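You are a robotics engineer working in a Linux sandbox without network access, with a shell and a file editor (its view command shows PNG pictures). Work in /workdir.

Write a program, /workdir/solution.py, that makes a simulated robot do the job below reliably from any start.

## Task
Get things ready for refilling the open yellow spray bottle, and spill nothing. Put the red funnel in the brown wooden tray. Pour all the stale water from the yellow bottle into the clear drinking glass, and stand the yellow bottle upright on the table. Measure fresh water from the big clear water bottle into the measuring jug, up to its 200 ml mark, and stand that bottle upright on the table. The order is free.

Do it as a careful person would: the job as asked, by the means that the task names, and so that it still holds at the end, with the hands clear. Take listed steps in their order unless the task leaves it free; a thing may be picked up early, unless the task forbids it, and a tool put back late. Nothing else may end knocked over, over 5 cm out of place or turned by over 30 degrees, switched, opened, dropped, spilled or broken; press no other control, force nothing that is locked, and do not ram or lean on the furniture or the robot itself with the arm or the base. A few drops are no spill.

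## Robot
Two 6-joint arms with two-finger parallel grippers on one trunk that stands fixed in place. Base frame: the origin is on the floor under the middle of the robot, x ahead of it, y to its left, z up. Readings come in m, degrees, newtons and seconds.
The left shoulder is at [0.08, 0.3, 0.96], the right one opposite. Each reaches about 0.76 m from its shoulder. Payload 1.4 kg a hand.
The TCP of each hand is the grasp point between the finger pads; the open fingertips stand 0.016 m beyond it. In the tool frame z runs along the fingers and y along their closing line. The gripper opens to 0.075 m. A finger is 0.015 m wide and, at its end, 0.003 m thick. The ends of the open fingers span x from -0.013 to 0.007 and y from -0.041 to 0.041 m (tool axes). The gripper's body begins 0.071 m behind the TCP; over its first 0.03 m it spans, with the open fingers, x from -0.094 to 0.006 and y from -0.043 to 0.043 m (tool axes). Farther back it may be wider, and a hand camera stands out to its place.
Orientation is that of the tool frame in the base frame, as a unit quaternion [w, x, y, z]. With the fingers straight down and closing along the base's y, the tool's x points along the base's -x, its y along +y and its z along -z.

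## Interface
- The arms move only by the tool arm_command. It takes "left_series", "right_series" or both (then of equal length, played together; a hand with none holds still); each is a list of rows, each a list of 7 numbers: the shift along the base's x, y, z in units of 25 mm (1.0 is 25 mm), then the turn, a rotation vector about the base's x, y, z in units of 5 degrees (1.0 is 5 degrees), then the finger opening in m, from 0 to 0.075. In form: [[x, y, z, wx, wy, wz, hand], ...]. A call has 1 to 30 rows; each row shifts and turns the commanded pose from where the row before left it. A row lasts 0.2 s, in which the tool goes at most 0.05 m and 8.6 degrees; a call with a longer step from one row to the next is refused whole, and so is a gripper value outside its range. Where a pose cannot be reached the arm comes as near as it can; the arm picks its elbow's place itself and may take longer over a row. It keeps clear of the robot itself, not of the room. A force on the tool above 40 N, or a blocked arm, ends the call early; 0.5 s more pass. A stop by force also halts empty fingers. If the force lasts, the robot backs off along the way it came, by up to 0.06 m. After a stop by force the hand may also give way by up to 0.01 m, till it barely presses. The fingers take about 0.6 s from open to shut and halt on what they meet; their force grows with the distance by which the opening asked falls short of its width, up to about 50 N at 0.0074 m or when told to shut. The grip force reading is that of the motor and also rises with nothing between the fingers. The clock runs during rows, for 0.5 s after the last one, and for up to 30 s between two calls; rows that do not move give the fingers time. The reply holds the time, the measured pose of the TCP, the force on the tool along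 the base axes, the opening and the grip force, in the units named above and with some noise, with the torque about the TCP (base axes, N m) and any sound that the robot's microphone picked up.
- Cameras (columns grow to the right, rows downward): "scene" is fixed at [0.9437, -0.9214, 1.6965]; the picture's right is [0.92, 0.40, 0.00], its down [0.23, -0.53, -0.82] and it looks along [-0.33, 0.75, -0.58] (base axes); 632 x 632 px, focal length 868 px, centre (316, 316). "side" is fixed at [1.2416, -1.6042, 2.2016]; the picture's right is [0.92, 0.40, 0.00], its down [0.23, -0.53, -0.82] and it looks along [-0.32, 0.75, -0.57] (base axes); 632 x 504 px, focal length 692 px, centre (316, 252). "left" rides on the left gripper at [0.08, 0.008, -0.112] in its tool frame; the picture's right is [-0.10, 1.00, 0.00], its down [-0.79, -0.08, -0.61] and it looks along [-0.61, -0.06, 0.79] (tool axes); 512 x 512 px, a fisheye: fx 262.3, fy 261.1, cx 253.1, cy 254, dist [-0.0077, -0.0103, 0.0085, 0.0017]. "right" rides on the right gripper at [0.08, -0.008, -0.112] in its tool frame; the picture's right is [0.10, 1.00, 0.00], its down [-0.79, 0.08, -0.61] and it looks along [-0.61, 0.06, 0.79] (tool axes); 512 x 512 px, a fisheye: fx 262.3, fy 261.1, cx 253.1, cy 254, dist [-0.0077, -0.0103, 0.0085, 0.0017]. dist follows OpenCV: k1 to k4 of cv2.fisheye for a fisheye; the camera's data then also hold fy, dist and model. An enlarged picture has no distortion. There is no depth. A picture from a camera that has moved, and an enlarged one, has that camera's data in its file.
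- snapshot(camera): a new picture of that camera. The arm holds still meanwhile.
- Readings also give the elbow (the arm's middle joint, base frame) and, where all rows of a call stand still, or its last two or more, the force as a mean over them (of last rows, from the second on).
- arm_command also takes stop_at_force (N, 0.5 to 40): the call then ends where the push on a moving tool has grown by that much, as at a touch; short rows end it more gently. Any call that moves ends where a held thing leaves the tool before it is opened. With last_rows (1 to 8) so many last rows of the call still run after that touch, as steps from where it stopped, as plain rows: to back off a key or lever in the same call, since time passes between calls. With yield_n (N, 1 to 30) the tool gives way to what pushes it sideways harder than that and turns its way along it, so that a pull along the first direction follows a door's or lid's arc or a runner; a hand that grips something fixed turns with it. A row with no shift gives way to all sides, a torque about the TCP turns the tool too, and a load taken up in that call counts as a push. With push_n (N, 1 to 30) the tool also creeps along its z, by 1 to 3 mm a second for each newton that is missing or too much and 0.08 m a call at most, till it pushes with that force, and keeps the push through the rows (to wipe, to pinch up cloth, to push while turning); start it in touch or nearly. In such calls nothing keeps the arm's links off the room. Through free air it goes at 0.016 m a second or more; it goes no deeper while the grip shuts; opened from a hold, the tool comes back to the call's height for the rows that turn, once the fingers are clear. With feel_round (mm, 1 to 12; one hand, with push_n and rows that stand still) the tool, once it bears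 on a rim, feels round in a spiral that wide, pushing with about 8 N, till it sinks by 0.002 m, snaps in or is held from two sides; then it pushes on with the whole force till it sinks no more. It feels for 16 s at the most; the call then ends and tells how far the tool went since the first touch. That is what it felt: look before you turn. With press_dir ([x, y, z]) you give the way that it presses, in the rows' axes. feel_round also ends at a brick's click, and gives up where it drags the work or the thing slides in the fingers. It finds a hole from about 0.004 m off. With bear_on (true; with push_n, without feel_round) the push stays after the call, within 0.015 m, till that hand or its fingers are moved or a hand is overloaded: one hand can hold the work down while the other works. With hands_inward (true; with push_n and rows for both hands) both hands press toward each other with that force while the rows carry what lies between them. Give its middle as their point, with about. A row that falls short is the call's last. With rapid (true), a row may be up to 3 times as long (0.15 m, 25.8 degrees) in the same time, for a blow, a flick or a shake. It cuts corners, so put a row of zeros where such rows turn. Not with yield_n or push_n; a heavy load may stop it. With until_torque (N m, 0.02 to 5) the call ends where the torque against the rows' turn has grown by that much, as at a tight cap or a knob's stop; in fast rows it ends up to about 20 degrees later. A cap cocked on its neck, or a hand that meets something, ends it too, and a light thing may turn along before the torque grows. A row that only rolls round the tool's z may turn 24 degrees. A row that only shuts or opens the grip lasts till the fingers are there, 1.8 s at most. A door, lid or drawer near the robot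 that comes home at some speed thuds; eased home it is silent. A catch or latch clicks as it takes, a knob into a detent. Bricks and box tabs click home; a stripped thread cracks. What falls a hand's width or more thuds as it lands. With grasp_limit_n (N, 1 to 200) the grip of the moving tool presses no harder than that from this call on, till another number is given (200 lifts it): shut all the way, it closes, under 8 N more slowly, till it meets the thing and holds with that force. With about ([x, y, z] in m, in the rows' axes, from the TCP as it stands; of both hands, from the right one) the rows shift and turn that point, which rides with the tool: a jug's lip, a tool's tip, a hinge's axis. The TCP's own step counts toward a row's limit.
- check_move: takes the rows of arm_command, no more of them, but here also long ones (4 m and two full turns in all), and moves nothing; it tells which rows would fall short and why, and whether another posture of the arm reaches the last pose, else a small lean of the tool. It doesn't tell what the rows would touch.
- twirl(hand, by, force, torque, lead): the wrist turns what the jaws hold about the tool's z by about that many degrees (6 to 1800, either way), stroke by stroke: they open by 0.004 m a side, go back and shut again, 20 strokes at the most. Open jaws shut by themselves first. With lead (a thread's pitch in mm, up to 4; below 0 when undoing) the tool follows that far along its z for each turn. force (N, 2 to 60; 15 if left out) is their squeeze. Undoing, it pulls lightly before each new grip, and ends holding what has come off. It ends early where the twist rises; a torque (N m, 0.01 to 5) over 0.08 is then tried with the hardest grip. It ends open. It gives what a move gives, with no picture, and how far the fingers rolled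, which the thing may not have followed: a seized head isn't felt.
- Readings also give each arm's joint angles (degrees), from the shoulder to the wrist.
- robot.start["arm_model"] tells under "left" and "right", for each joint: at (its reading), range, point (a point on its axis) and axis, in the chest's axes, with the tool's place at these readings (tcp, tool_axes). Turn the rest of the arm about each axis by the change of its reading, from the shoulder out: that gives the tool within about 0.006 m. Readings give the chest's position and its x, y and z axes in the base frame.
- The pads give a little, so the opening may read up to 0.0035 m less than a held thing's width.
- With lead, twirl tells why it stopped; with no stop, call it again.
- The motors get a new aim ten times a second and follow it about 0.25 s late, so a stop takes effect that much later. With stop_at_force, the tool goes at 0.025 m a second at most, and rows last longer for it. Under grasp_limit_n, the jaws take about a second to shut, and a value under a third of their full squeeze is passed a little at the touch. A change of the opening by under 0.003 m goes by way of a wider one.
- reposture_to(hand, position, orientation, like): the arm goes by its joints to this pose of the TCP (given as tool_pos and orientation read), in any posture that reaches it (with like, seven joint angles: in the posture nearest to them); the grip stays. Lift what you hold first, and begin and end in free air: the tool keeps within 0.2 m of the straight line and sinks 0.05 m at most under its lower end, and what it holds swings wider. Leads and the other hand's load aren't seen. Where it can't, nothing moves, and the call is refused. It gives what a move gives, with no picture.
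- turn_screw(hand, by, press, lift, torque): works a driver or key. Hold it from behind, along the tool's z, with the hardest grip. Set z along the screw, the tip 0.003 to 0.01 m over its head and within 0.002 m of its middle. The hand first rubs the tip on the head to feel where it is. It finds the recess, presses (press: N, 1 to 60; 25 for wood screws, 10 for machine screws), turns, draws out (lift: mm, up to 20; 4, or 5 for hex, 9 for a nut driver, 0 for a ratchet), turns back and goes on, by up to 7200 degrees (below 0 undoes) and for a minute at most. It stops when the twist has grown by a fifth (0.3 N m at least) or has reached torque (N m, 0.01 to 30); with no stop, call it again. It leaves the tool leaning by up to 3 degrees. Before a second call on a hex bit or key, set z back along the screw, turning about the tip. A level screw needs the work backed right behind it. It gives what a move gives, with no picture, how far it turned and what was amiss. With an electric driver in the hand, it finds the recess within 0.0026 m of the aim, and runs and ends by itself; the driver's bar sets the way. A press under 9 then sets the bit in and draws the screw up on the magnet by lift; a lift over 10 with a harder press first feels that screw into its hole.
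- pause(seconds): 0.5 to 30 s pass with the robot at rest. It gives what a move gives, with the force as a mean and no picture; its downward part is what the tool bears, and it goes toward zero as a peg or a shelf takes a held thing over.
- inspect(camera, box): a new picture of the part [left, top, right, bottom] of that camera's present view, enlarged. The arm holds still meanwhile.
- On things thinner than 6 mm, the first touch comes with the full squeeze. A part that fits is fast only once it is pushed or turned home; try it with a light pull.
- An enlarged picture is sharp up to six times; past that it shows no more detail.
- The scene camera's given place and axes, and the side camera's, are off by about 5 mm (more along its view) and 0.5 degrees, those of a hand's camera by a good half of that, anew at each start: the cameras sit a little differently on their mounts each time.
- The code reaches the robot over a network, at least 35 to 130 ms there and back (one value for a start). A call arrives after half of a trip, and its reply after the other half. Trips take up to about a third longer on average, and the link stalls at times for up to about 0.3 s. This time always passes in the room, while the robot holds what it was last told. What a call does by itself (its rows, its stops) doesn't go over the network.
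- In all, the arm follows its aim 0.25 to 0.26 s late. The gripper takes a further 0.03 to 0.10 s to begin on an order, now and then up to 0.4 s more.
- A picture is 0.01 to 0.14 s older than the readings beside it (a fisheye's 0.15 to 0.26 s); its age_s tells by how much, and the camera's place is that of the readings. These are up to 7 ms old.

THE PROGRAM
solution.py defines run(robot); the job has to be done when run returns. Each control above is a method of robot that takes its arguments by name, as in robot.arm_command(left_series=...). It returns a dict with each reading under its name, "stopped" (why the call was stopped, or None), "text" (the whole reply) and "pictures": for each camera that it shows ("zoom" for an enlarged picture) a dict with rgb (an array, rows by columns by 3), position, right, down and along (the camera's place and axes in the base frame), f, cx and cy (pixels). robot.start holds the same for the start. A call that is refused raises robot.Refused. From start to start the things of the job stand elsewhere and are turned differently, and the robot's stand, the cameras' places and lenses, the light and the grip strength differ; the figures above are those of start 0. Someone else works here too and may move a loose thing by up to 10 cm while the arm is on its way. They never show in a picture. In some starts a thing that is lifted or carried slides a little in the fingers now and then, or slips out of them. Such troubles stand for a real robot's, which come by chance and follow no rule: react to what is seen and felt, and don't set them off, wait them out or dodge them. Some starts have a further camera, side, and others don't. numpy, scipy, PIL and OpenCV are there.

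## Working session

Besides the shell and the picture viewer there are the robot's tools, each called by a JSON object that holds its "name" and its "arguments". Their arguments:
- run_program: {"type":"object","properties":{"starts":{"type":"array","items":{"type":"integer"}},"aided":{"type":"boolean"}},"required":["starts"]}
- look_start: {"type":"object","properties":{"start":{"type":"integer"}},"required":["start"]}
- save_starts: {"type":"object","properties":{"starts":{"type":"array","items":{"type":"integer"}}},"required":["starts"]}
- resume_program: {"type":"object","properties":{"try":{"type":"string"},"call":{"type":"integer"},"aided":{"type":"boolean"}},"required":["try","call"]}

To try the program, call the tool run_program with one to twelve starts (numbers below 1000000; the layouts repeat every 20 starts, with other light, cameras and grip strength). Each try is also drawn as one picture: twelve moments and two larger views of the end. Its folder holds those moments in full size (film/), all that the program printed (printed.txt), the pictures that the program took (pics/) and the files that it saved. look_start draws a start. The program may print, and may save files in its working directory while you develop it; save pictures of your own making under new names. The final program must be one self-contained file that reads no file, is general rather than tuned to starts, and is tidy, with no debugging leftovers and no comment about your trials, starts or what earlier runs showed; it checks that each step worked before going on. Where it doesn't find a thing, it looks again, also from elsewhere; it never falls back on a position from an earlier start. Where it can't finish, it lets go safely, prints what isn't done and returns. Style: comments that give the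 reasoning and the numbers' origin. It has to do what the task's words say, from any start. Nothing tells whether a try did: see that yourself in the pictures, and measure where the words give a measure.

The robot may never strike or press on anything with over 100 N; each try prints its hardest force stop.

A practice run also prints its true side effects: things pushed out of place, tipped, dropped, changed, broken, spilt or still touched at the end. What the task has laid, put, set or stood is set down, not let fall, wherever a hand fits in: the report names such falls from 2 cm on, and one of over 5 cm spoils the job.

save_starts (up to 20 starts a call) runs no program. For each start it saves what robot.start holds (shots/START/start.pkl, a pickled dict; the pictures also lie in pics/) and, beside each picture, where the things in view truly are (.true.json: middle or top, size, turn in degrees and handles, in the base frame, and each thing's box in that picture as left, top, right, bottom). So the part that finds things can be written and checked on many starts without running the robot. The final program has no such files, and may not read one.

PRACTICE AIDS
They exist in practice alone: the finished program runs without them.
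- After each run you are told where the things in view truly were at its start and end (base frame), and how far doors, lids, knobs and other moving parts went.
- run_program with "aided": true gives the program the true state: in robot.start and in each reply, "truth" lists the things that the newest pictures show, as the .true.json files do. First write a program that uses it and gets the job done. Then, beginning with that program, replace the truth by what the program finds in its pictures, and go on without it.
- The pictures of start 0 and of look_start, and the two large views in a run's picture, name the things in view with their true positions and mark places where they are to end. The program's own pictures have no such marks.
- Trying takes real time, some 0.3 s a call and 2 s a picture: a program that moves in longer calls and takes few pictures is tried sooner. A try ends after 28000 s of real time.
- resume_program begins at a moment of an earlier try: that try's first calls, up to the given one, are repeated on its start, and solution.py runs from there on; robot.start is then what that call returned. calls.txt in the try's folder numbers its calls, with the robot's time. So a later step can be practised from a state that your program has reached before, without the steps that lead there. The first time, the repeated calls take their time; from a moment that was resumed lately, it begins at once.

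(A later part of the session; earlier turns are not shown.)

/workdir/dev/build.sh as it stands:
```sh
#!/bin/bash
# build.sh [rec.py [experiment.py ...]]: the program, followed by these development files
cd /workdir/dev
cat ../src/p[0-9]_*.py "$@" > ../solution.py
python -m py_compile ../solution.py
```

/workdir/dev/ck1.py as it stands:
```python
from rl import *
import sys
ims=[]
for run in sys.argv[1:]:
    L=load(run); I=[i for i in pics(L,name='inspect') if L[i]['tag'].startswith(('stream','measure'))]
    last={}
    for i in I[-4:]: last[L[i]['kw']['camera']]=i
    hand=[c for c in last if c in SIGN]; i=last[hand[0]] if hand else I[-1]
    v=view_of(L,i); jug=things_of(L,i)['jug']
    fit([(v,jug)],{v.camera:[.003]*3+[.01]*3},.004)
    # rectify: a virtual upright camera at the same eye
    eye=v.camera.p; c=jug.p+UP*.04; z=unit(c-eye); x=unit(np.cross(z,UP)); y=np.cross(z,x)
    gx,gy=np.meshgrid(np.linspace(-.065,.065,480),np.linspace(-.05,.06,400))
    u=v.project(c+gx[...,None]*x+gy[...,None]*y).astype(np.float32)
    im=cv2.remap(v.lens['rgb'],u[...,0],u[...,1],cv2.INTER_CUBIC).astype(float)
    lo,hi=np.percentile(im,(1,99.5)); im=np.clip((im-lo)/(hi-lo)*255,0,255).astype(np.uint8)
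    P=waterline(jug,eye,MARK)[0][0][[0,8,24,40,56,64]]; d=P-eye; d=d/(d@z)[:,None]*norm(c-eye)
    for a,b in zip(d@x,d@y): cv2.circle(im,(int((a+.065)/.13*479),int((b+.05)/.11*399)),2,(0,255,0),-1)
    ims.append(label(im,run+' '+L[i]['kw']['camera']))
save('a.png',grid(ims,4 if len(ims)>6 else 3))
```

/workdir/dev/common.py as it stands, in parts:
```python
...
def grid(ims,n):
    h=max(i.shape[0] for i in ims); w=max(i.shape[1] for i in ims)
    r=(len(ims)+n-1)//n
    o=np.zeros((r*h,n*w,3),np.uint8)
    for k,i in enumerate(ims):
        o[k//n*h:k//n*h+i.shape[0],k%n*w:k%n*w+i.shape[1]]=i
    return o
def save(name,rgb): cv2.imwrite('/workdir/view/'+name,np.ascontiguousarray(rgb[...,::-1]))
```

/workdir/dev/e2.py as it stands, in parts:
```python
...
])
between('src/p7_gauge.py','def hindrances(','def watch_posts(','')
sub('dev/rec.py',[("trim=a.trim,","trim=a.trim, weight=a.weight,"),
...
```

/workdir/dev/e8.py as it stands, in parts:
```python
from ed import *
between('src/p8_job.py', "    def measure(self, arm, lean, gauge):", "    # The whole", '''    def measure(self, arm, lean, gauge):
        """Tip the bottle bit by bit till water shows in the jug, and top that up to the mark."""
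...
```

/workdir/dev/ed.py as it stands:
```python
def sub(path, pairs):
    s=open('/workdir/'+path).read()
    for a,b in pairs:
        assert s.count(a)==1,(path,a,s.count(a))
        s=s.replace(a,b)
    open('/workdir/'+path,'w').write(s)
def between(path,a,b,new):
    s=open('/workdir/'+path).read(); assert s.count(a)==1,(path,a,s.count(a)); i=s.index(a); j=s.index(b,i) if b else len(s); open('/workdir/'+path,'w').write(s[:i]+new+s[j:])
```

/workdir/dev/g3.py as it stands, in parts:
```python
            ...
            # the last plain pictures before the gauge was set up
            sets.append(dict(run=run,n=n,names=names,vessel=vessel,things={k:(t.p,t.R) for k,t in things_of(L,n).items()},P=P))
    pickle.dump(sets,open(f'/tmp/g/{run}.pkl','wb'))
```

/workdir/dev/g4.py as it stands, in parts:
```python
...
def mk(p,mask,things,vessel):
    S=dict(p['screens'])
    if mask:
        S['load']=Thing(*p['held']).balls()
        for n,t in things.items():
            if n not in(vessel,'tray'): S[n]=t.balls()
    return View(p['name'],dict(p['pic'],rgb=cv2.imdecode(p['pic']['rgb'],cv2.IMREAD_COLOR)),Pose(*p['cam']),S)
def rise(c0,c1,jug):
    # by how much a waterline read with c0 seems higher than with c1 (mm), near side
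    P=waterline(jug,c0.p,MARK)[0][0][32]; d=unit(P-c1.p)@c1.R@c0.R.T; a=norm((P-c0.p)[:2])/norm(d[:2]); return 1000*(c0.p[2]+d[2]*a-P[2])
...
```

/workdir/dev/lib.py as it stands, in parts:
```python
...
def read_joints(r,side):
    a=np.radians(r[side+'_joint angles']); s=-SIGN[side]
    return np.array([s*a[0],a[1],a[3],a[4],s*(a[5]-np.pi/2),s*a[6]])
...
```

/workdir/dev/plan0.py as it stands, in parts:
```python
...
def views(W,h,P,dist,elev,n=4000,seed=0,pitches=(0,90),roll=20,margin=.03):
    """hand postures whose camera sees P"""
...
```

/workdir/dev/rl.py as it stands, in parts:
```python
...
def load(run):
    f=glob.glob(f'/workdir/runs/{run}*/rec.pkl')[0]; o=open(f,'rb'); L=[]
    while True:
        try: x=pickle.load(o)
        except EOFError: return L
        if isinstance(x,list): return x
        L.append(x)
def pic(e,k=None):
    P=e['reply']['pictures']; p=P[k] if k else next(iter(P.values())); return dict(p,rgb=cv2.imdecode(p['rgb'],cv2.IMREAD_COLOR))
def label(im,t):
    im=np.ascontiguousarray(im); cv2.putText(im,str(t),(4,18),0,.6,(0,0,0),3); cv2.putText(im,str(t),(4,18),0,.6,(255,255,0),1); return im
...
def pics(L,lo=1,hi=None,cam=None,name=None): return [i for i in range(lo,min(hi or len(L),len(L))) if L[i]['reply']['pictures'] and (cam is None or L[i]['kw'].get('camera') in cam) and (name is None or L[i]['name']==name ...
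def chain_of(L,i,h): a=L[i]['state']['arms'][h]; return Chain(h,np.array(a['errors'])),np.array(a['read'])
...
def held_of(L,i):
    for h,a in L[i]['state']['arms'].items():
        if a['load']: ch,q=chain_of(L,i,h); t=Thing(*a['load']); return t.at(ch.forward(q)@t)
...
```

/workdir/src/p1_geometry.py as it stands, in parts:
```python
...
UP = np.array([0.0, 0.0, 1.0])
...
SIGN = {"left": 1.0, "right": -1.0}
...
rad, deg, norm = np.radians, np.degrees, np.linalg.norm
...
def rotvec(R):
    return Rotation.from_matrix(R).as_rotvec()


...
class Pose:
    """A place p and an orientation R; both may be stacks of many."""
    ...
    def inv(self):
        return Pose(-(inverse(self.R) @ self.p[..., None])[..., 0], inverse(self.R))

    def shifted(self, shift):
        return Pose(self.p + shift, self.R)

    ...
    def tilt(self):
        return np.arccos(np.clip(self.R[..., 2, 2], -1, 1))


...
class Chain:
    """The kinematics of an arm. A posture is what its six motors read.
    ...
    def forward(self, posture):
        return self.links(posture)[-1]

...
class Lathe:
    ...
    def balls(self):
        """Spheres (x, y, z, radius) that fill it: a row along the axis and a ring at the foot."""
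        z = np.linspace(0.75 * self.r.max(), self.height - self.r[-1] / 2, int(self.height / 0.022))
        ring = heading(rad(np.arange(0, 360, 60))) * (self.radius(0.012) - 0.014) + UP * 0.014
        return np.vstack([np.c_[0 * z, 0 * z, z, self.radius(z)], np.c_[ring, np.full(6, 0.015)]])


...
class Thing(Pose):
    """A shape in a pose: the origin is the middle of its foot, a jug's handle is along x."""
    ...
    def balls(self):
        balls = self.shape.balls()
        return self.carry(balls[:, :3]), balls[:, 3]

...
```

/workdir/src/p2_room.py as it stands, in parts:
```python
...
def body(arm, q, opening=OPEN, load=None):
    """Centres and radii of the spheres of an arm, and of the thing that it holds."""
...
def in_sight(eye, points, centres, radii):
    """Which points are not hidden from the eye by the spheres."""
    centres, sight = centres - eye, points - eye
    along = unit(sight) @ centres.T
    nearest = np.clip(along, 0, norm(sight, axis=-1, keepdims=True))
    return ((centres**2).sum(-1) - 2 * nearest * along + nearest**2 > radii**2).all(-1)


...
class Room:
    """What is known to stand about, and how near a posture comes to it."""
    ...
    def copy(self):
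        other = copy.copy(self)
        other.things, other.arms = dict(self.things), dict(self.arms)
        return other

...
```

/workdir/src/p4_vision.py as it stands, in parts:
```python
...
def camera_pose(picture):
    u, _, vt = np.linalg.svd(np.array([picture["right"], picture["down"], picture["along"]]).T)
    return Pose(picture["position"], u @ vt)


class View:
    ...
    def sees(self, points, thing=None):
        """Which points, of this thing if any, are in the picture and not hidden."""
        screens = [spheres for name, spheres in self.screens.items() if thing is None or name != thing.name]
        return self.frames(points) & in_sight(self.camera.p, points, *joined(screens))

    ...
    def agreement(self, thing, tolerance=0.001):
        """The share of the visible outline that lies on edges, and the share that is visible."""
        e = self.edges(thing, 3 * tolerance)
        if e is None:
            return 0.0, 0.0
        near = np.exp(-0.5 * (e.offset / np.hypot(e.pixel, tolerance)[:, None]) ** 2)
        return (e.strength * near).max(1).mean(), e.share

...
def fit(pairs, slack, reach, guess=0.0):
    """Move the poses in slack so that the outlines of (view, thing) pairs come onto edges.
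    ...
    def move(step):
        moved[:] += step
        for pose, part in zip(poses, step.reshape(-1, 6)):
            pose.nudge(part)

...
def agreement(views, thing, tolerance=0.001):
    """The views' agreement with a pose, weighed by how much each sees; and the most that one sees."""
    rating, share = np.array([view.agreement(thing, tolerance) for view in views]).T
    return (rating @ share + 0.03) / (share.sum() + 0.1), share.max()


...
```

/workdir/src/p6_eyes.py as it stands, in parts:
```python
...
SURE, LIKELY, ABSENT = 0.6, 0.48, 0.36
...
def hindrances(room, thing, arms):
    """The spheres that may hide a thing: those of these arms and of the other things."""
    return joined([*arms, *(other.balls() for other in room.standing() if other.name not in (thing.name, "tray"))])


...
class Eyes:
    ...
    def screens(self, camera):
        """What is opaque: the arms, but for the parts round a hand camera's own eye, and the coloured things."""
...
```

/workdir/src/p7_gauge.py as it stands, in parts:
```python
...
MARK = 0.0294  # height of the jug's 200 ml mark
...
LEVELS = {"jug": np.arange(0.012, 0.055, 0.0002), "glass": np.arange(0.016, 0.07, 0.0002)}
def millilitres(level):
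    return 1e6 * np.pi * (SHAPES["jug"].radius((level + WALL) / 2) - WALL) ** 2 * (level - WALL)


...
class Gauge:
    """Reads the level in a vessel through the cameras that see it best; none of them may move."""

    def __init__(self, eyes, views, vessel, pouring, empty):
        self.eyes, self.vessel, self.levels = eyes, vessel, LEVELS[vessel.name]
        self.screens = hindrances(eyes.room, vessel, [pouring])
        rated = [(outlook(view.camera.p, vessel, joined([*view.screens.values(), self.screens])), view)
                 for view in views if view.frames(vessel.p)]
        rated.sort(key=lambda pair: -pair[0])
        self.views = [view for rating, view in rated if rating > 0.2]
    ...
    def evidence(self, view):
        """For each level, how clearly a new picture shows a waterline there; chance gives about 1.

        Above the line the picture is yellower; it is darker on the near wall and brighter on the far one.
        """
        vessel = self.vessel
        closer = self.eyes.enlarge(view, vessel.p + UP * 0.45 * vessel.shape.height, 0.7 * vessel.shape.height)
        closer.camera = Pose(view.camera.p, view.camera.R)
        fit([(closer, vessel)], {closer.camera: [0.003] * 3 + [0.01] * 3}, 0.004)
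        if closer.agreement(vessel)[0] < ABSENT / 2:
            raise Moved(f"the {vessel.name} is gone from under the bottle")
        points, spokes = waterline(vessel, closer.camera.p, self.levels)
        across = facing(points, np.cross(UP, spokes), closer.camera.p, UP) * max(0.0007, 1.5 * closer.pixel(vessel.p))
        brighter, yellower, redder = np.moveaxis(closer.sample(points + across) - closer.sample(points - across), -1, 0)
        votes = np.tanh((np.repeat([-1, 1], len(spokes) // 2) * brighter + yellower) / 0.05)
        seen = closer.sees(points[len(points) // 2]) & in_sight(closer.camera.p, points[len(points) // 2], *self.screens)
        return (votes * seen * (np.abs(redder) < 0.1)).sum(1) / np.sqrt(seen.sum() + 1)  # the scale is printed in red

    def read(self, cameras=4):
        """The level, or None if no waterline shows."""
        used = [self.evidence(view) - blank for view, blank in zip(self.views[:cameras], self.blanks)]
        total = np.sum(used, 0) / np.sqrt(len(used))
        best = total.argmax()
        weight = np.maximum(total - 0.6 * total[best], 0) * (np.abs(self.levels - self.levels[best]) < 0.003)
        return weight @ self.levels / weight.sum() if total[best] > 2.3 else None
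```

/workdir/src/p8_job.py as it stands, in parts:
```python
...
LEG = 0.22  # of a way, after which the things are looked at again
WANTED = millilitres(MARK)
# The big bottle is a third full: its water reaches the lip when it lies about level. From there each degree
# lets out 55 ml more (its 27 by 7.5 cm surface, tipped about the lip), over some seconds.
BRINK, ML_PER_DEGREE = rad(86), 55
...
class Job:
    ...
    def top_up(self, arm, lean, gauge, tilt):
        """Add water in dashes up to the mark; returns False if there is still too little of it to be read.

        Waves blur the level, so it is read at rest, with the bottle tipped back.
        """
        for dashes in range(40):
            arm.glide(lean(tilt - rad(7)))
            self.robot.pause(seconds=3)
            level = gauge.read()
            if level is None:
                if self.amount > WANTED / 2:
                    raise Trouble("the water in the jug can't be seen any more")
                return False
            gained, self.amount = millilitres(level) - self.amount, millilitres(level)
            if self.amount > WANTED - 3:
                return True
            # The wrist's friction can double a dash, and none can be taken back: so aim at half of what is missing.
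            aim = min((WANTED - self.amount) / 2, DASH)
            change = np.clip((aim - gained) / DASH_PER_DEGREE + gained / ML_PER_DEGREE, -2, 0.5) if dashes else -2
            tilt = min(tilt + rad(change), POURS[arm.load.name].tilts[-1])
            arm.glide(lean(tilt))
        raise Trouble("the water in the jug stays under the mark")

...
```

```bash
cd /workdir/dev; export OMP_NUM_THREADS=1; cat > g5.py <<'EOF'
from g4 import *
for f in sys.argv[1:]:
    for s in pickle.load(open('/tmp/g/'+f+'.pkl','rb'))[1:2]:
        T={k:Thing(k,*v) for k,v in s['things'].items()}; jug=T['jug']
        for name in s['names']:
            if name not in SIGN: continue
            P=[p for p in s['P'] if p['name']==name]; r0=camera_pose(P[0]['pic']); out=[]
            for p in P[:36:3]:
                v=mk(p,1,T,'jug'); c0=Pose(*p['cam']); fit([(v,jug)],{v.camera:[.003]*3+[.01]*3},.004)
                out.append('%.1f/%.1f(%.2f)'%(rise(c0,v.camera,jug),rise(c0,c0@r0.inv()@camera_pose(p['pic']),jug),v.agreement(jug)[0]))
            print(f[-2:],' '.join(out))
EOF
python g5.py 030_start61 030_start62 030_start65 024_start51 024_start50 024_start54 030_start77 024_start57
```

```text
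61 2.6/-0.0(0.92) 3.2/1.0(0.93) 3.5/1.4(0.91) 3.9/1.8(0.92) 4.2/2.1(0.92) 4.4/2.3(0.93) 4.9/2.7(0.94) 5.2/3.0(0.92) 5.4/3.2(0.93) 5.5/3.4(0.93) 5.7/3.5(0.94) 5.8/3.6(0.92)
62 3.5/0.0(0.88) 4.0/0.5(0.87) 4.5/1.1(0.87) 5.1/1.6(0.85) 5.5/2.0(0.86) 6.2/2.6(0.87) 6.5/3.0(0.88) 6.7/3.2(0.87) 6.7/3.4(0.86) 6.8/3.5(0.88) 2.9/3.4(0.49) 2.0/3.5(0.50)
65 2.3/0.0(0.86) 2.7/0.5(0.85) 3.2/0.9(0.86) 3.5/1.2(0.86) 3.9/1.4(0.86) 4.4/2.0(0.86) 4.8/2.3(0.86) 5.1/2.7(0.87) 5.4/2.7(0.86) 5.6/3.0(0.86)
51 2.9/0.0(0.93) 3.3/0.4(0.93) 3.9/0.9(0.93) 4.4/1.3(0.93) 4.8/1.7(0.93) 5.1/2.1(0.93) 5.2/2.1(0.92) 5.5/2.7(0.95) 5.8/2.9(0.94)
50 1.1/0.0(0.82) 1.1/0.1(0.82) 1.5/0.3(0.82) 1.9/0.8(0.82) 2.2/1.0(0.82) 2.3/1.0(0.81) 2.7/1.5(0.82) 3.2/1.6(0.82) 3.6/1.9(0.82)
54 1.8/0.0(0.80) -0.7/-1.7(0.80) -1.0/-2.0(0.80)
77 3.4/0.0(0.83) 3.8/0.5(0.83) 4.2/0.8(0.83) 4.5/1.1(0.83) 4.7/1.4(0.82) 5.0/1.6(0.83) 5.2/1.6(0.83) 5.4/1.7(0.83) 5.4/1.8(0.83)
57 3.5/-0.0(0.75) 3.8/0.5(0.74) 4.2/0.8(0.73) 4.5/1.1(0.74) 4.8/1.5(0.74) 5.0/1.7(0.75) 5.1/1.8(0.75)
```

```bash
cd /workdir/dev; export OMP_NUM_THREADS=1; cat > g6.py <<'EOF'
from rl import *
import sys
A=[];B=[]
for run in sys.argv[1:]:
    L=load(run)
    for i in pics(L,name='snapshot',cam=SIGN):
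        h=L[i]['kw']['camera']; ch,q=chain_of(L,i,h); q2=read_joints(L[i]['reply'],h); d=ch.forward(q).inv()@ch.forward(q2)
        k=i
        while k>0 and not (h+'_series' in L[k]['kw'] or L[k]['kw'].get('hand')==h): k-=1
        (A if L[i]['reply']['time']-L[k]['reply']['time']<1.5 else B).append((norm(d.p)*1000,deg(norm(rotvec(d.R)))))
for X in A,B: print(len(X),np.percentile(X,(50,90,99,100),axis=0).T.round(2).tolist())
i=pics(L,name='inspect')[-1]; print(list(L[i]['reply'])); print([k for k in pic(L[i])])
EOF
python g6.py 030_start61 030_start62 030_start65 030_start77
```

```text
Traceback (most recent call last):
  File "/workdir/dev/g6.py", line 7, in <module>
    h=L[i]['kw']['camera']; ch,q=chain_of(L,i,h); q2=read_joints(L[i]['reply'],h); d=ch.forward(q).inv()@ch.forward(q2)
                                                     ~~~~~~~~~~~^^^^^^^^^^^^^^^^^
  File "/workdir/dev/lib.py", line 24, in read_joints
    a=np.radians(r[side+'_joint angles']); s=-SIGN[side]
                 ~^^^^^^^^^^^^^^^^^^^^^^
KeyError: 'left_joint angles'
```

```bash
cd /workdir/dev; export OMP_NUM_THREADS=1; cat > g6.py <<'EOF'
from rl import *
import sys
A=[];B=[]
for run in sys.argv[1:]:
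    L=load(run); m={h:None for h in SIGN}
    for h in SIGN:
        r=L[0]['reply']; tool=Pose(r[h+'_tool_pos'],Rotation.from_quat(np.roll(r[h+'_orientation'],-1)).as_matrix()); m[h]=Chain(h).forward(read_joints(r,h)).inv()@camera_pose(pic(L[0],h))
    for i in pics(L,name='snapshot',cam=SIGN):
        h=L[i]['kw']['camera']; ch,q=chain_of(L,i,h); d=(Chain(h).forward(q)@m[h]).inv()@camera_pose(next(iter(L[i]['reply']['pictures'].values())))
        k=i
        while k>0 and not (h+'_series' in L[k]['kw'] or L[k]['kw'].get('hand')==h): k-=1
        n=i
        while 'time' not in L[n]['reply']: n-=1
        (A if i-k<3 else B).append((norm(d.p)*1000,deg(norm(rotvec(d.R)))))
for X in A,B: print(len(X),np.percentile(X,(10,50,90,99,100),axis=0).T.round(2).tolist())
i=pics(L,name='inspect')[-1]; print(list(L[i]['reply'])); print({k:v for k,v in pic(L[i]).items() if k!='rgb'})
i=pics(L,name='snapshot',cam=SIGN)[-1]; print(list(L[i]['reply']), L[i]['reply']['text']); print({k:v for k,v in pic(L[i]).items() if k!='rgb'})
EOF
python g6.py 030_start61 030_start62 030_start65 030_start77
```

```text
145 [[0.89, 1.31, 1.97, 2.47, 2.48], [0.06, 0.13, 0.21, 0.34, 0.37]]
133 [[0.86, 1.48, 2.33, 2.72, 2.74], [0.07, 0.18, 0.37, 0.44, 0.45]]
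['stopped', 'text', '2.11 times; it has an f, cx and cy of its own', 'pictures']
{'position': array([ 1.227, -0.024,  1.568]), 'right': array([0.266, 0.964, 0.   ]), 'down': array([ 0.577, -0.159, -0.801]), 'along': array([-0.772,  0.213, -0.598]), 'f': 1348.5, 'cx': 476.1, 'cy': -26.9, 'age_s': 0.109}
['stopped', 'text', 'taken', 'pictures'] taken
{'position': array([ 0.584, -0.06 ,  0.858]), 'right': array([-0.39 ,  0.915, -0.101]), 'down': array([-0.588, -0.164,  0.792]), 'along': array([0.709, 0.368, 0.602]), 'f': 262.3, 'cx': 253.1, 'cy': 254.0, 'fy': 261.1, 'dist': array([-0.008, -0.01 ,  0.009,  0.002]), 'model': 'fisheye', 'age_s': 0.198}
```

```bash
cd /workdir/dev; export OMP_NUM_THREADS=1; python - <<'EOF'
from ed import *
sub('dev/g3.py',[("sets.append(dict(run=run,n=n,","ref={c:{k:v for k,v in L[pics(L,1,n,cam=[c],name='snapshot')[-1]]['reply']['pictures'][c].items() if k!='rgb'} for c in names}\n            h=next(h for h,a in L[n]['state']['arms'].items() if a['load']); a=L[n]['state']['arms'][h]; k=P[min(len(P)-1,4*len(names))]['i']\n            sets.append(dict(ref=ref,pouring=body(*chain_of(L,k,h),a['width'],Thing(*a['load'])),run=run,n=n,")])
EOF
cd ../runs; python ../dev/g3.py $(ls -d 023_* 024_* 030_*); cd ../dev; cat > g7.py <<'EOF'
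from g4 import *
import time
for f in sys.argv[1:]:
    for s in pickle.load(open(f,'rb')):
        T={k:Thing(k,*v) for k,v in s['things'].items()}; jug=T[s['vessel']]; room=Room(); room.things=T; S=hindrances(room,jug,[s['pouring']])
        for name in s['names']:
            P=[p for p in s['P'] if p['name']==name]; R=[];A=[];C=[]
            for p in P[::max(1,len(P)//4)]:
                v=mk(p,0,T,''); v.screens['veils']=S; c0=Pose(*p['cam'])@camera_pose(s['ref'][name]).inv()@camera_pose(p['pic']); v.camera=copy.copy(c0)
                fit([(v,jug)],{v.camera:[.003]*3+[.01]*3},.004); R.append(rise(c0,v.camera,jug)); A.append(v.agreement(jug))
            good=copy.copy(v.camera); out=[]
            for reach in (.004,.007):
                o=''
                for dz in (-9,-7,-5,5,7,9):
                    v.camera=good.shifted(UP*dz/1000); fit([(v,jug)],{v.camera:[.003]*3+[.01]*3},reach); o+='.' if abs(rise(good,v.camera,jug))<.6 else 'X'
                out.append(o)
            print(s['run'][-2:],s['vessel'][0],name[:2],'%4.1f %4.1f agr %.2f-%.2f sh %.2f'%(min(R),max(R),np.min(A,0)[0],np.max(A,0)[0],np.mean(A,0)[1]),*out,flush=True)
EOF
python g7.py /tmp/g/*.pkl > /tmp/g7.txt; wc -l /tmp/g7.txt; awk '$2=="j"' /tmp/g7.txt | paste - - | column -t | cut -c1-170; echo; awk '$2=="g"' /tmp/g7.txt | sort -k7 | head -8;  awk '$2=="g"' /tmp/g7.txt | sort -k9 | head -5
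```

```text
130 /tmp/g7.txt

56 g si -0.0 -0.0 agr 0.00-0.00 sh 0.00 XXXXXX XXXXXX
44 g sc -4.8 -0.9 agr 0.25-0.98 sh 0.07 XXXXXX XXXXXX
63 g ri  0.8  1.0 agr 0.55-0.94 sh 0.99 X..... ......
57 g ri -0.8 -0.3 agr 0.57-0.94 sh 0.87 XX.... ......
42 g ri  0.3  0.3 agr 0.59-0.59 sh 0.98 XX.XXX X...XX
62 g ri  0.5  0.9 agr 0.60-0.94 sh 1.00 X....X ......
43 g ri  0.6  1.1 agr 0.61-0.94 sh 1.00 XX...X ......
60 g le  0.9  1.5 agr 0.65-0.87 sh 0.98 X..... ......
56 g si -0.0 -0.0 agr 0.00-0.00 sh 0.00 XXXXXX XXXXXX
55 g si -1.0 -1.0 agr 0.99-0.99 sh 0.05 ...... ......
44 g sc -4.8 -0.9 agr 0.25-0.98 sh 0.07 XXXXXX XXXXXX
67 g sc  0.7  0.7 agr 0.98-0.98 sh 0.12 XXX... XXX...
79 g ri  0.4  0.6 agr 0.93-0.95 sh 0.28 XXX..X XX....bash: column: command not found
```

```bash
awk '$2=="j"' /tmp/g7.txt | sed 's/ j / /; s/agr //' | paste - - | cut -c1-150; awk '$2=="g" && $9<0.45' /tmp/g7.txt
```

```text
40 le  1.9  2.2 0.66-0.66 sh 0.94 .....X ......	40 sc -0.0  0.0 0.76-0.77 sh 0.68 ...... ......
41 ri  1.9  2.3 0.86-0.95 sh 0.20 .....X ......	41 sc  0.1  0.1 0.81-0.83 sh 0.70 X...XX X...XX
42 le  3.6  4.0 0.84-0.86 sh 0.47 X..... ......	42 si -0.2 -0.2 0.83-0.83 sh 0.98 ...... ......
42 sc -0.3 -0.2 0.85-0.86 sh 0.97 ...... ......	43 ri  1.0  1.6 0.80-0.81 sh 0.63 X..... ......
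46 sc -0.3 -0.3 0.82-0.83 sh 0.76 ...... ......	46 ri  2.5  3.1 0.93-0.95 sh 0.16 ....XX ......
48 ri  2.3  2.3 0.92-0.93 sh 0.22 XX.... XX....	49 le  2.5  2.6 0.73-0.74 sh 1.00 X....X ......
49 si -0.4 -0.4 0.82-0.84 sh 1.00 .....X .....X	53 ri  0.3  0.4 0.94-0.95 sh 0.11 X....X ......
53 sc -0.2 -0.2 0.89-0.89 sh 0.73 ...... ......	44 ri  0.1  0.4 0.79-0.80 sh 1.00 XX...X ......
44 sc -0.3 -0.1 0.81-0.83 sh 0.55 XXX.XX XXX..X	45 le  2.4  2.7 0.85-0.86 sh 0.63 XX...X ......
45 si -0.5 -0.5 0.83-0.83 sh 0.89 .....X ......	45 sc -0.3 -0.3 0.86-0.86 sh 0.98 ...... ......
47 ri  0.6  1.3 0.73-0.74 sh 0.72 XX..XX ......	47 sc -0.2 -0.1 0.87-0.88 sh 0.36 XXXXXX XXXXXX
50 le  1.2  1.7 0.82-0.82 sh 1.00 X..... ......	50 sc  0.4  0.4 0.83-0.85 sh 0.69 X...XX ....XX
51 ri  2.7  3.1 0.94-0.95 sh 0.17 ...... ......	51 sc -0.7 -0.7 0.83-0.84 sh 0.99 ...... ......
51 si -0.1  0.0 0.81-0.82 sh 0.72 ...... ......	52 ri  1.6  1.9 0.88-0.88 sh 0.95 XX...X ......
52 si -0.6 -0.5 0.84-0.84 sh 0.72 XX.... XX....	52 sc -0.3 -0.2 0.89-0.90 sh 0.74 X..... X.....
54 sc -0.1 -0.1 0.86-0.87 sh 1.00 ...... ......	54 si -0.2 -0.2 0.86-0.87 sh 1.00 ...... ......
54 ri  1.2  2.0 0.80-0.80 sh 0.62 X..... ......	55 ri  1.0  1.1 0.86-0.86 sh 1.00 XX..XX ......
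55 sc  0.1  0.1 0.91-0.91 sh 0.60 ...... ......	56 ri  1.3  1.5 0.79-0.80 sh 0.81 X....X ......
56 sc -0.2 -0.1 0.81-0.82 sh 0.81 ...... ......	57 ri  3.1  3.4 0.73-0.76 sh 0.45 X....X ......
58 ri  0.5  0.8 0.78-0.79 sh 1.00 XX...X ......	58 si -0.6 -0.5 0.79-0.79 sh 0.80 ...... ......
58 sc -0.1 -0.1 0.84-0.84 sh 0.85 ...... ......	59 ri  1.0  1.1 0.90-0.91 sh 0.39 X....X ......
60 le  2.3  2.5 0.70-0.71 sh 0.95 ...... ......	60 si -0.1 -0.1 0.80-0.80 sh 0.81 .....X ......
61 ri  2.2  2.6 0.88-0.94 sh 0.19 ....XX ......	61 sc -0.0  0.0 0.79-0.80 sh 0.64 ...... ......
62 le  3.2  3.4 0.86-0.87 sh 0.46 X...XX ......	62 sc -0.1 -0.1 0.81-0.83 sh 0.93 ...... ......
62 le  1.3  1.4 0.71-0.72 sh 1.00 X....X ......	63 ri  1.3  1.6 0.82-0.82 sh 0.71 X..... ......
63 sc  0.0  0.1 0.82-0.83 sh 0.63 X...XX X..XXX	64 ri  1.0  1.5 0.78-0.80 sh 0.97 XX...X X.....
64 si -0.1 -0.1 0.83-0.83 sh 0.84 ...... ......	65 sc -0.1 -0.1 0.82-0.84 sh 0.97 ...... ......
65 le  2.0  2.4 0.85-0.86 sh 0.62 XX...X ......	65 si -0.1 -0.1 0.84-0.85 sh 0.97 ...... ......
66 sc -0.1 -0.1 0.81-0.82 sh 0.79 ...... ......	66 ri  1.2  1.4 0.92-0.95 sh 0.17 XX..XX ......
67 ri  1.5  1.9 0.74-0.75 sh 0.71 X....X ......	67 si -0.1 -0.1 0.75-0.77 sh 0.80 ...... ......
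68 sc -0.2 -0.1 0.88-0.89 sh 0.77 ...... ......	68 ri  2.0  2.1 0.93-0.94 sh 0.18 X....X X.....
75 ri  0.8  1.3 0.86-0.86 sh 1.00 XX..XX ......	77 le  3.3  3.5 0.82-0.83 sh 1.00 X....X ......
77 si -0.0  0.0 0.90-0.91 sh 0.54 ...... ......	77 sc  0.4  0.4 0.88-0.89 sh 0.27 X....X ......
79 ri  1.1  1.5 0.85-0.86 sh 1.00 XX.... ......	
49 g le  0.3  0.4 agr 0.88-0.88 sh 0.40 XX...X XXX...
53 g sc  0.0  0.2 agr 0.86-0.97 sh 0.44 XX...X XX....
44 g sc -4.8 -0.9 agr 0.25-0.98 sh 0.07 XXXXXX XXXXXX
47 g ri  1.2  1.4 agr 0.96-0.96 sh 0.37 XX.XXX XX..XX
51 g ri  0.2  0.2 agr 0.90-0.94 sh 0.40 XX...X XX....
55 g si -1.0 -1.0 agr 0.99-0.99 sh 0.05 ...... ......
56 g sc -0.1  0.3 agr 0.89-0.96 sh 0.41 XX.... XX....
56 g si -0.0 -0.0 agr 0.00-0.00 sh 0.00 XXXXXX XXXXXX
59 g ri  0.7  1.0 agr 0.96-0.96 sh 0.32 XX...X XX....
61 g sc  0.1  0.4 agr 0.76-0.97 sh 0.32 XX..XX XX....
67 g ri  1.1  1.2 agr 0.96-0.96 sh 0.33 XX..XX XX....
67 g sc  0.7  0.7 agr 0.98-0.98 sh 0.12 XXX... XXX...
75 g ri  0.9  0.9 agr 0.96-0.96 sh 0.36 XX...X XX....
79 g ri  0.4  0.6 agr 0.93-0.95 sh 0.28 XXX..X XX....
```

```bash
cd /workdir/dev; export OMP_NUM_THREADS=1; python - <<'EOF'
from ed import *
sub('src/p7_gauge.py',[('''        closer.camera = Pose(view.camera.p, view.camera.R)
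        fit([(closer, vessel)], {closer.camera: [0.003] * 3 + [0.01] * 3}, 0.004)
        if closer.agreement(vessel)[0] < ABSENT / 2:
''','''        closer.screens["clear things"] = self.screens
        # A waiting arm creeps by some millimetres, as the pictures' data tell; the vessel's outline gives the rest.
        closer.camera = view.camera @ camera_pose(view.lens).inv() @ camera_pose(closer.lens)
        fit([(closer, vessel)], {closer.camera: [0.003] * 3 + [0.01] * 3}, 0.007 if view.name in SIGN else 0.004)
        rating, share = closer.agreement(vessel)
        if rating < ABSENT / 2 and share > 0.1:
'''),
('''        seen = closer.sees(points[len(points) // 2]) & in_sight(closer.camera.p, points[len(points) // 2], *self.screens)
''','''        seen = closer.sees(points[len(points) // 2])
'''),
('through the cameras that see it best; none of them may move.','through the cameras that see it best; the watching hand has to stay where it is.')])
sub('src/p8_job.py',[('''            level = gauge.read()
            if level is None:
''','''            level = gauge.read()
            if level and millilitres(level) > FULL:  # the reading that ends the pouring has to be borne out
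                level = gauge.read()
            if level is None:
'''),("            if self.amount > WANTED - 3:\n","            if self.amount > FULL:\n"),
("WANTED = millilitres(MARK)\n","WANTED = millilitres(MARK)\nFULL = WANTED - 3  # ml; the last 0.4 mm under the mark are within the width of its line\n")])
EOF
cat > g8.py <<'EOF'
# the real gauge on the recorded pictures
from g4 import *
class E:
    def enlarge(s,view,*a): p=s.P[view.name]; return mk(p,0,{},'')
for f in sys.argv[2:]:
    for s in pickle.load(open(f,'rb')):
        if s['vessel']!=sys.argv[1]: continue
        T={k:Thing(k,*v) for k,v in s['things'].items()}; room=Room(); room.things=T; e=E(); e.P={}
        g=Gauge.__new__(Gauge); g.eyes,g.vessel,g.levels=e,T[s['vessel']],LEVELS[s['vessel']]; g.screens=hindrances(room,g.vessel,[s['pouring']])
        first={n:next((p for p in s['P'] if p['name']==n),None) for n in s['names']}
        g.views=[SimpleNamespace(name=n,camera=Pose(*first[n]['cam']),lens=s['ref'][n]) for n in s['names'] if first[n]]
        e.P=first; g.blanks=[np.maximum(g.evidence(v),0) if first[v.name]['blank'] else 0 for v in g.views]; e.P={}; out=[]; D=[]
        for p in s['P']:
            if p['blank']: continue
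            e.P[p['name']]=p
            if p['level']!='-':
                l=g.read(len(e.P)); new=l and l*1000; old=p['level']; e.P={}
                out.append((old,new))
        bad=[(o,n) for o,n in out if (o is None)!=(n is None) or (o and abs(o-n)>.35)]
        N=[n for o,n in out if n]
        print(s['run'][-2:],'last %.1f>%.1f'%(out[-1][0] or 0,out[-1][1] or 0),'fall %.1f'%-min(np.diff(N+N[-1:]),default=0),'nones',sum(n is None for o,n in out),'differ',len(bad),' '.join('%.1f>%.1f'%(o or 0,n or 0) for o,n in bad[:4]),flush=True)
        if s['run'][-2:] in('61','62') and s['vessel']=='jug': print('   ',[round(millilitres(n/1000)) for n in N])
EOF
python g8.py jug /tmp/g/*.pkl; python g8.py glass /tmp/g/*.pkl | paste - -
```

```text
40 last 29.3>29.3 fall -0.0 nones 13 differ 0 
41 last 29.3>29.0 fall -0.0 nones 15 differ 1 28.7>28.3
42 last 29.5>29.5 fall 0.2 nones 12 differ 0 
43 last 29.6>29.5 fall -0.0 nones 12 differ 0 
46 last 29.0>29.0 fall -0.0 nones 13 differ 0 
48 last 29.7>29.7 fall -0.0 nones 11 differ 0 
49 last 29.0>29.0 fall -0.0 nones 10 differ 0 
53 last 29.1>29.0 fall -0.0 nones 14 differ 0 
44 last 29.1>29.1 fall -0.0 nones 17 differ 0 
45 last 29.3>29.3 fall 0.0 nones 5 differ 0 
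47 last 29.1>29.1 fall -0.0 nones 16 differ 1 16.4>0.0
50 last 29.5>29.5 fall 0.0 nones 11 differ 0 
51 last 29.5>29.6 fall -0.0 nones 14 differ 0 
52 last 29.3>29.4 fall -0.0 nones 15 differ 0 
54 last 29.4>29.3 fall -0.0 nones 11 differ 0 
55 last 29.6>29.7 fall -0.0 nones 19 differ 0 
56 last 29.4>29.4 fall -0.0 nones 12 differ 0 
57 last 30.6>30.7 fall 1.6 nones 14 differ 0 
58 last 29.1>29.1 fall -0.0 nones 12 differ 0 
59 last 31.4>31.2 fall -0.0 nones 13 differ 0 
60 last 29.4>29.3 fall -0.0 nones 13 differ 0 
61 last 29.9>23.6 fall 0.1 nones 14 differ 26 19.9>15.8 25.8>18.5 24.5>18.5 24.9>18.5
    [80, 96, 96, 97, 97, 98, 100, 103, 117, 116, 116, 116, 116, 117, 116, 116, 116, 116, 116, 116, 116, 116, 119, 119, 119, 118, 119, 118, 123, 123, 123, 126, 128, 142, 143, 142, 145, 148, 154, 155]
62 last 26.7>22.3 fall 0.1 nones 11 differ 27 21.7>18.2 23.1>18.4 24.1>19.1 23.6>19.1
    [89, 95, 96, 96, 98, 102, 115, 116, 118, 121, 121, 121, 121, 121, 121, 122, 124, 123, 123, 124, 128, 128, 129, 134, 134, 133, 133, 134, 134, 136, 142, 141, 140, 141, 141, 141, 141, 142, 146, 145, 145]
62 last 29.5>29.5 fall 0.1 nones 0 differ 0 
    [147, 147, 147, 147, 147, 147, 147, 147, 147, 147, 147, 147, 147, 150, 153, 165, 176, 192, 195, 199]
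63 last 29.0>29.0 fall -0.0 nones 13 differ 0 
64 last 29.4>29.4 fall -0.0 nones 13 differ 0 
65 last 29.2>29.2 fall -0.0 nones 11 differ 0 
66 last 29.1>29.1 fall -0.0 nones 13 differ 0 
67 last 29.4>29.4 fall 0.0 nones 14 differ 0 
68 last 29.3>29.2 fall -0.0 nones 15 differ 0 
75 last 29.6>29.7 fall -0.0 nones 12 differ 0 
77 last 29.3>29.2 fall -0.0 nones 12 differ 0 
79 last 29.3>29.3 fall 0.0 nones 8 differ 0 
40 last 29.5>29.5 fall -0.0 nones 0 differ 0 	41 last 28.8>28.8 fall 0.0 nones 0 differ 0 
42 last 29.6>29.6 fall -0.0 nones 0 differ 0 	43 last 29.3>29.3 fall 0.0 nones 0 differ 0 
46 last 29.1>29.1 fall -0.0 nones 0 differ 0 	48 last 29.3>29.3 fall -0.0 nones 0 differ 0 
49 last 29.7>29.7 fall -0.0 nones 0 differ 0 	53 last 29.3>29.3 fall -0.0 nones 0 differ 0 
44 last 29.2>29.2 fall -0.0 nones 0 differ 0 	45 last 29.3>29.3 fall 0.0 nones 0 differ 0 
47 last 28.6>28.6 fall 0.1 nones 0 differ 0 	50 last 29.3>29.4 fall -0.0 nones 0 differ 0 
51 last 29.5>29.5 fall 0.0 nones 0 differ 0 	52 last 28.8>28.9 fall 0.1 nones 0 differ 0 
54 last 28.7>28.7 fall 0.0 nones 0 differ 0 	55 last 29.1>29.2 fall 0.0 nones 0 differ 0 
56 last 29.1>29.2 fall -0.0 nones 0 differ 0 	57 last 29.3>29.3 fall -0.0 nones 0 differ 0 
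58 last 29.2>29.2 fall -0.0 nones 0 differ 0 	59 last 28.6>28.5 fall 0.0 nones 0 differ 0 
60 last 29.4>29.4 fall -0.0 nones 0 differ 0 	61 last 29.1>28.9 fall 0.0 nones 0 differ 0 
62 last 29.2>29.2 fall 0.0 nones 0 differ 0 	63 last 29.3>29.3 fall -0.0 nones 0 differ 0 
64 last 29.4>29.3 fall 0.1 nones 0 differ 0 	65 last 28.9>28.9 fall -0.0 nones 0 differ 0 
66 last 29.0>29.0 fall 0.1 nones 0 differ 0 	67 last 28.8>28.8 fall 0.0 nones 0 differ 0 
68 last 29.3>29.3 fall -0.0 nones 0 differ 0 	75 last 28.4>28.4 fall -0.0 nones 0 differ 0 
77 last 28.8>28.8 fall -0.0 nones 0 differ 0 	79 last 28.7>28.7 fall 0.0 nones 0 differ 0 
```

```bash
cd /workdir/dev; export OMP_NUM_THREADS=1; cat > g9.py <<'EOF'
from rl import *
ims=[]
for run in ('030_start61','030_start66'):
    L=load(run); I=[i for i in pics(L,name='inspect') if L[i]['tag'].startswith('measure')]
    for i in I[-2:]:
        im=pic(L[i])['rgb']; c=L[i]['kw']['camera']; im=im[::-1,::-1] if c in SIGN else im
        lo,hi=np.percentile(im,(1,99.5)); im=np.clip((im-lo)/(hi-lo)*255,0,255).astype(np.uint8)
        ims.append(label(cv2.resize(im,(700,700*im.shape[0]//im.shape[1]),interpolation=cv2.INTER_CUBIC),run+' '+c))
h=max(i.shape[0] for i in ims); save('a.png',grid([np.pad(i,((0,h-i.shape[0]),(0,0),(0,0))) for i in ims],2))
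EOF
python g9.py
```

```text
(no output)
```

View /workdir/view/a.png

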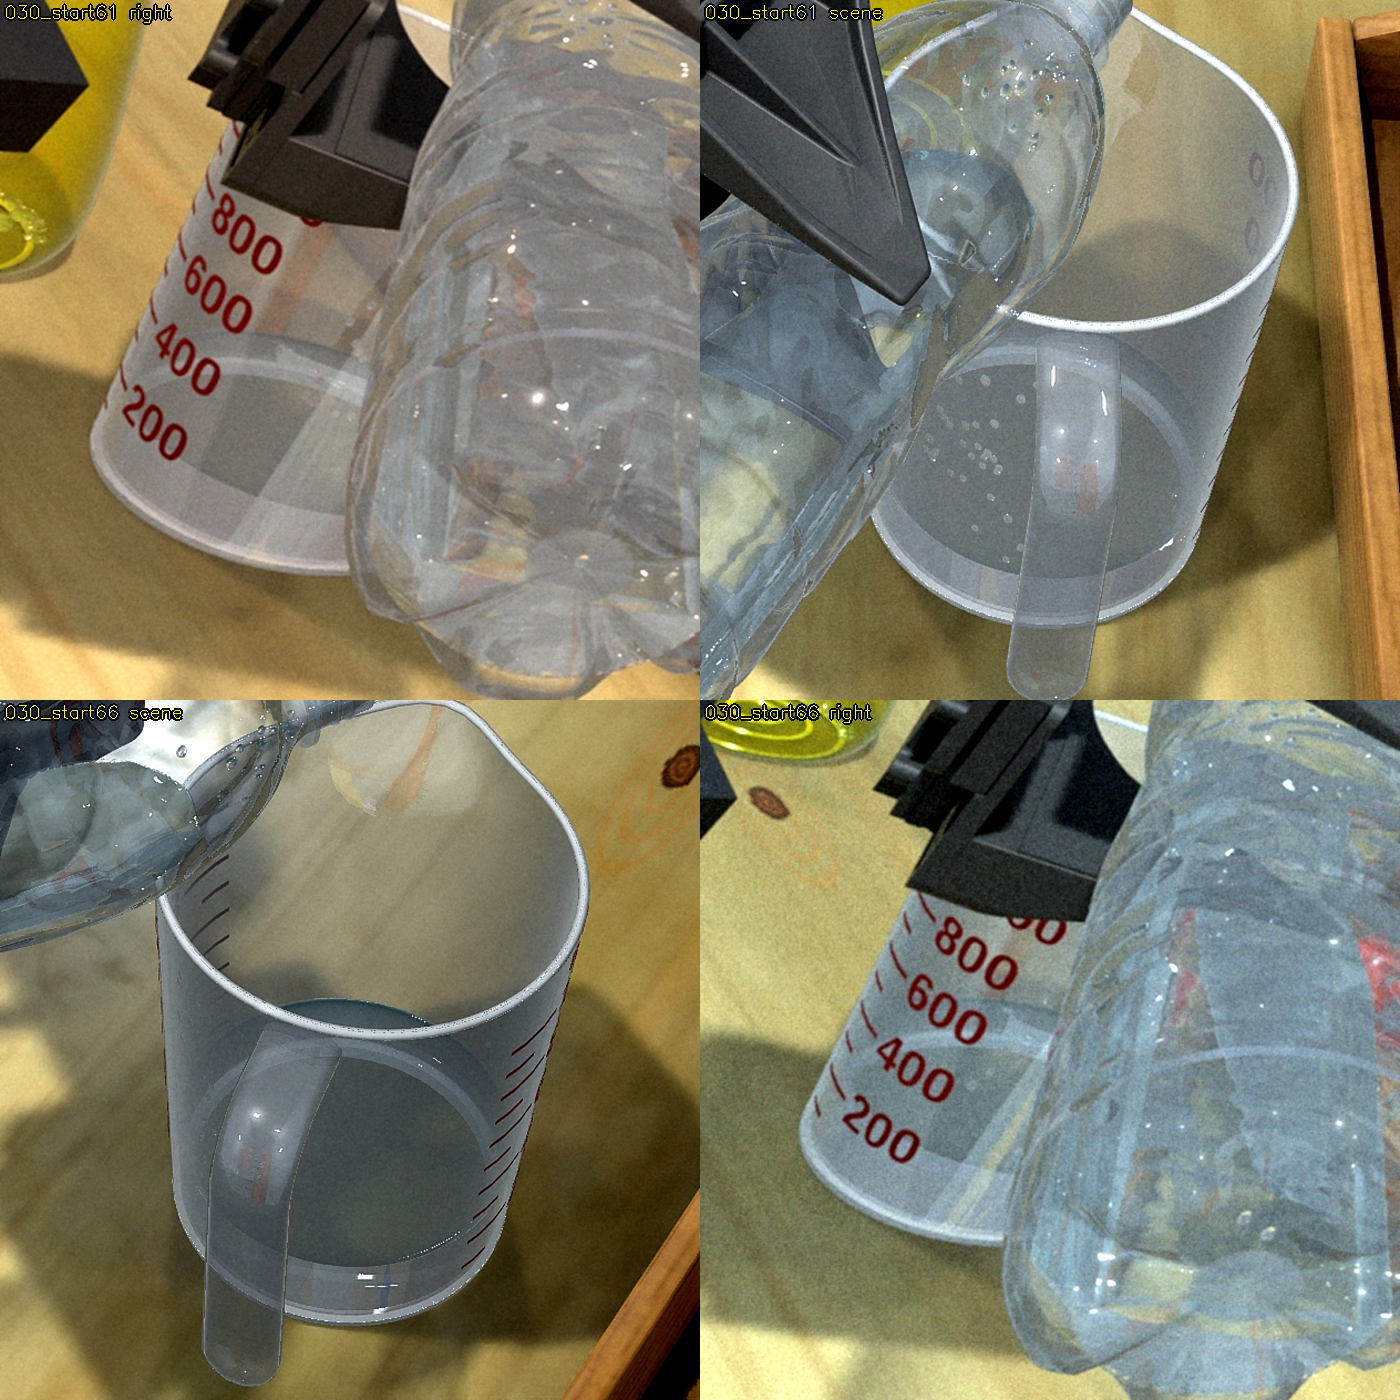

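```bash
cd /workdir/dev; export OMP_NUM_THREADS=1; cat > g10.py <<'EOF'
from g4 import *
class E:
    def enlarge(s,view,*a): p=s.P[view.name]; return mk(p,0,{},'')
for f in sys.argv[1:]:
    for s in pickle.load(open(f,'rb')):
        if s['vessel']!='jug': continue
        T={k:Thing(k,*v) for k,v in s['things'].items()}; room=Room(); room.things=T; e=E(); e.P={}
        g=Gauge.__new__(Gauge); g.eyes,g.vessel,g.levels=e,T[s['vessel']],LEVELS[s['vessel']]; g.screens=hindrances(room,g.vessel,[s['pouring']])
        first={n:next((p for p in s['P'] if p['name']==n),None) for n in s['names']}
        g.views=[SimpleNamespace(name=n,camera=Pose(*first[n]['cam']),lens=s['ref'][n]) for n in s['names'] if first[n]]
        e.P=first; g.blanks=[np.maximum(g.evidence(v),0) if first[v.name]['blank'] else 0 for v in g.views]; e.P={}; rest=[]; none=[]
        for p in s['P']:
            if p['blank']: continue
            e.P[p['name']]=p
            if p['level']!='-':
                U=[g.evidence(v)-b for v,b in zip(g.views[:len(e.P)],g.blanks)]; t=np.sum(U,0)/np.sqrt(len(U)); e.P={}; b=t.argmax()
                if p['level'] is None: none.append(t[b])
                elif deg(Pose(*p['held'][1:]).tilt())<89.7: rest.append((t[b],t[np.abs(g.levels-g.levels[b])>.003].max()))
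                last=' '.join('%s %.1f(%.1f)'%(v.name[:2],1000*g.levels[u.argmax()],u.max()) for v,u in zip(g.views,U))
        rest=np.array(rest or [(0,0)]); print(s['run'][-2:],'none %.1f rest min %.1f lead %.1f'%(max(none[:-2] or [0]),rest[:,0].min(),(rest[:,0]-rest[:,1]).min()),last,flush=True)
EOF
python g10.py /tmp/g/*.pkl
```

```text
40 none 1.0 rest min 9.0 lead 8.0 le 29.2(7.1) sc 28.4(6.0)
41 none 1.0 rest min 6.5 lead 6.1 ri 28.6(6.2) sc 30.6(4.3)
42 none 0.9 rest min 12.9 lead 12.4 le 29.6(8.7) si 29.2(7.5) sc 29.4(6.7)
43 none 1.3 rest min 7.0 lead 6.2 ri 29.6(7.4)
46 none 1.5 rest min 6.1 lead 4.7 sc 28.6(6.2) ri 29.0(3.9)
48 none 0.5 rest min 7.2 lead 5.7 ri 29.8(7.5)
49 none 1.4 rest min 9.4 lead 7.7 le 28.8(8.9) si 29.8(7.0)
53 none 1.4 rest min 7.1 lead 5.7 ri 29.2(3.9) sc 28.4(7.2)
44 none 1.0 rest min 9.4 lead 8.7 ri 29.0(9.8) sc 28.6(4.1)
45 none 0.7 rest min 2.9 lead 2.4 le 29.0(8.6) si 30.6(7.8) sc 29.0(6.9)
47 none 1.5 rest min 4.8 lead 4.0 ri 29.0(7.8) sc 44.6(1.7)
50 none 1.0 rest min 6.1 lead 5.6 le 29.8(7.2) sc 28.2(3.6)
51 none 0.9 rest min 9.0 lead 6.2 ri 29.2(5.7) sc 31.0(6.7) si 29.6(6.2)
52 none 1.1 rest min 9.9 lead 8.0 ri 29.0(7.6) si 30.0(5.7) sc 29.0(5.3)
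54 none 1.0 rest min 13.4 lead 13.0 sc 29.6(9.2) si 29.6(8.7) ri 29.4(5.7)
55 none 0.8 rest min 0.0 lead 0.0 ri 29.6(7.6) sc 29.0(5.8)
56 none 0.9 rest min 10.1 lead 8.9 ri 29.2(7.4) sc 30.2(8.0)
57 none 0.9 rest min 0.0 lead 0.0 ri 30.6(8.1)
58 none 0.5 rest min 13.4 lead 11.5 ri 28.8(9.8) si 29.0(7.2) sc 28.8(7.1)
59 none 0.9 rest min 7.3 lead 5.7 ri 31.4(3.7)
60 none 0.7 rest min 9.4 lead 6.0 le 29.4(7.9) si 28.6(7.1)
61 none 1.5 rest min 7.9 lead 7.3 ri 23.4(6.0) sc 23.8(6.3)
62 none 1.5 rest min 10.4 lead 9.7 le 22.2(8.7) sc 22.2(7.5)
62 none 0.0 rest min 8.0 lead 6.5 le 29.4(9.4)
63 none 1.2 rest min 8.5 lead 7.1 ri 29.0(8.6) sc 28.4(4.1)
64 none 1.1 rest min 10.1 lead 7.8 ri 29.2(9.9) si 30.4(6.7)
65 none 0.7 rest min 14.6 lead 14.2 sc 29.2(9.3) le 29.2(9.2) si 29.2(8.7)
66 none 1.4 rest min 5.1 lead 3.4 sc 28.6(5.0) ri 28.8(2.9)
67 none 1.0 rest min 8.7 lead 6.9 ri 29.4(8.3) si 28.0(5.6)
68 none 0.8 rest min 5.9 lead 3.2 sc 29.2(6.0) ri 28.8(5.7)
75 none 1.4 rest min 6.6 lead 4.9 ri 29.6(8.3)
77 none 1.4 rest min 9.2 lead 9.1 le 29.6(6.4) si 29.0(4.8) sc 28.4(6.7)
79 none 1.0 rest min 7.2 lead 5.6 ri 29.4(8.0)
```

```bash
cd /workdir/dev; export OMP_NUM_THREADS=1; python - <<'EOF'
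from ed import *
sub('dev/ck1.py',[("    fit([(v,jug)],{v.camera:[.003]*3+[.01]*3},.004)\n","    c=v.name; ref=L[pics(L,1,i,cam=[c],name='snapshot')[-1]]['reply']['pictures'][c]; v.camera=v.camera@camera_pose(ref).inv()@camera_pose(v.lens); v.screens['load']=held_of(L,i).balls()\n    fit([(v,jug)],{v.camera:[.003]*3+[.01]*3},.007)\n"),
("run+' '+L[i]['kw']['camera'])","run[4:]+' '+L[i]['kw']['camera']+' %.2f'%v.agreement(jug)[0])")])
EOF
./build.sh; python fake2.py 3; ./build.sh rec.py; cp -r ../src ../bak_src_1940; rm -f ../runs/023_*/pics/* ../runs/024_*/pics/*
```

```text
Trouble: the water was not seen to come to rest in the glass.
Done: putting the funnel in the tray.
Done: emptying the yellow bottle into the glass and standing it up.
Done: measuring 200 ml into the jug and standing the big bottle up.
The jug holds about 200 ml.
355.1999999999951 269
```

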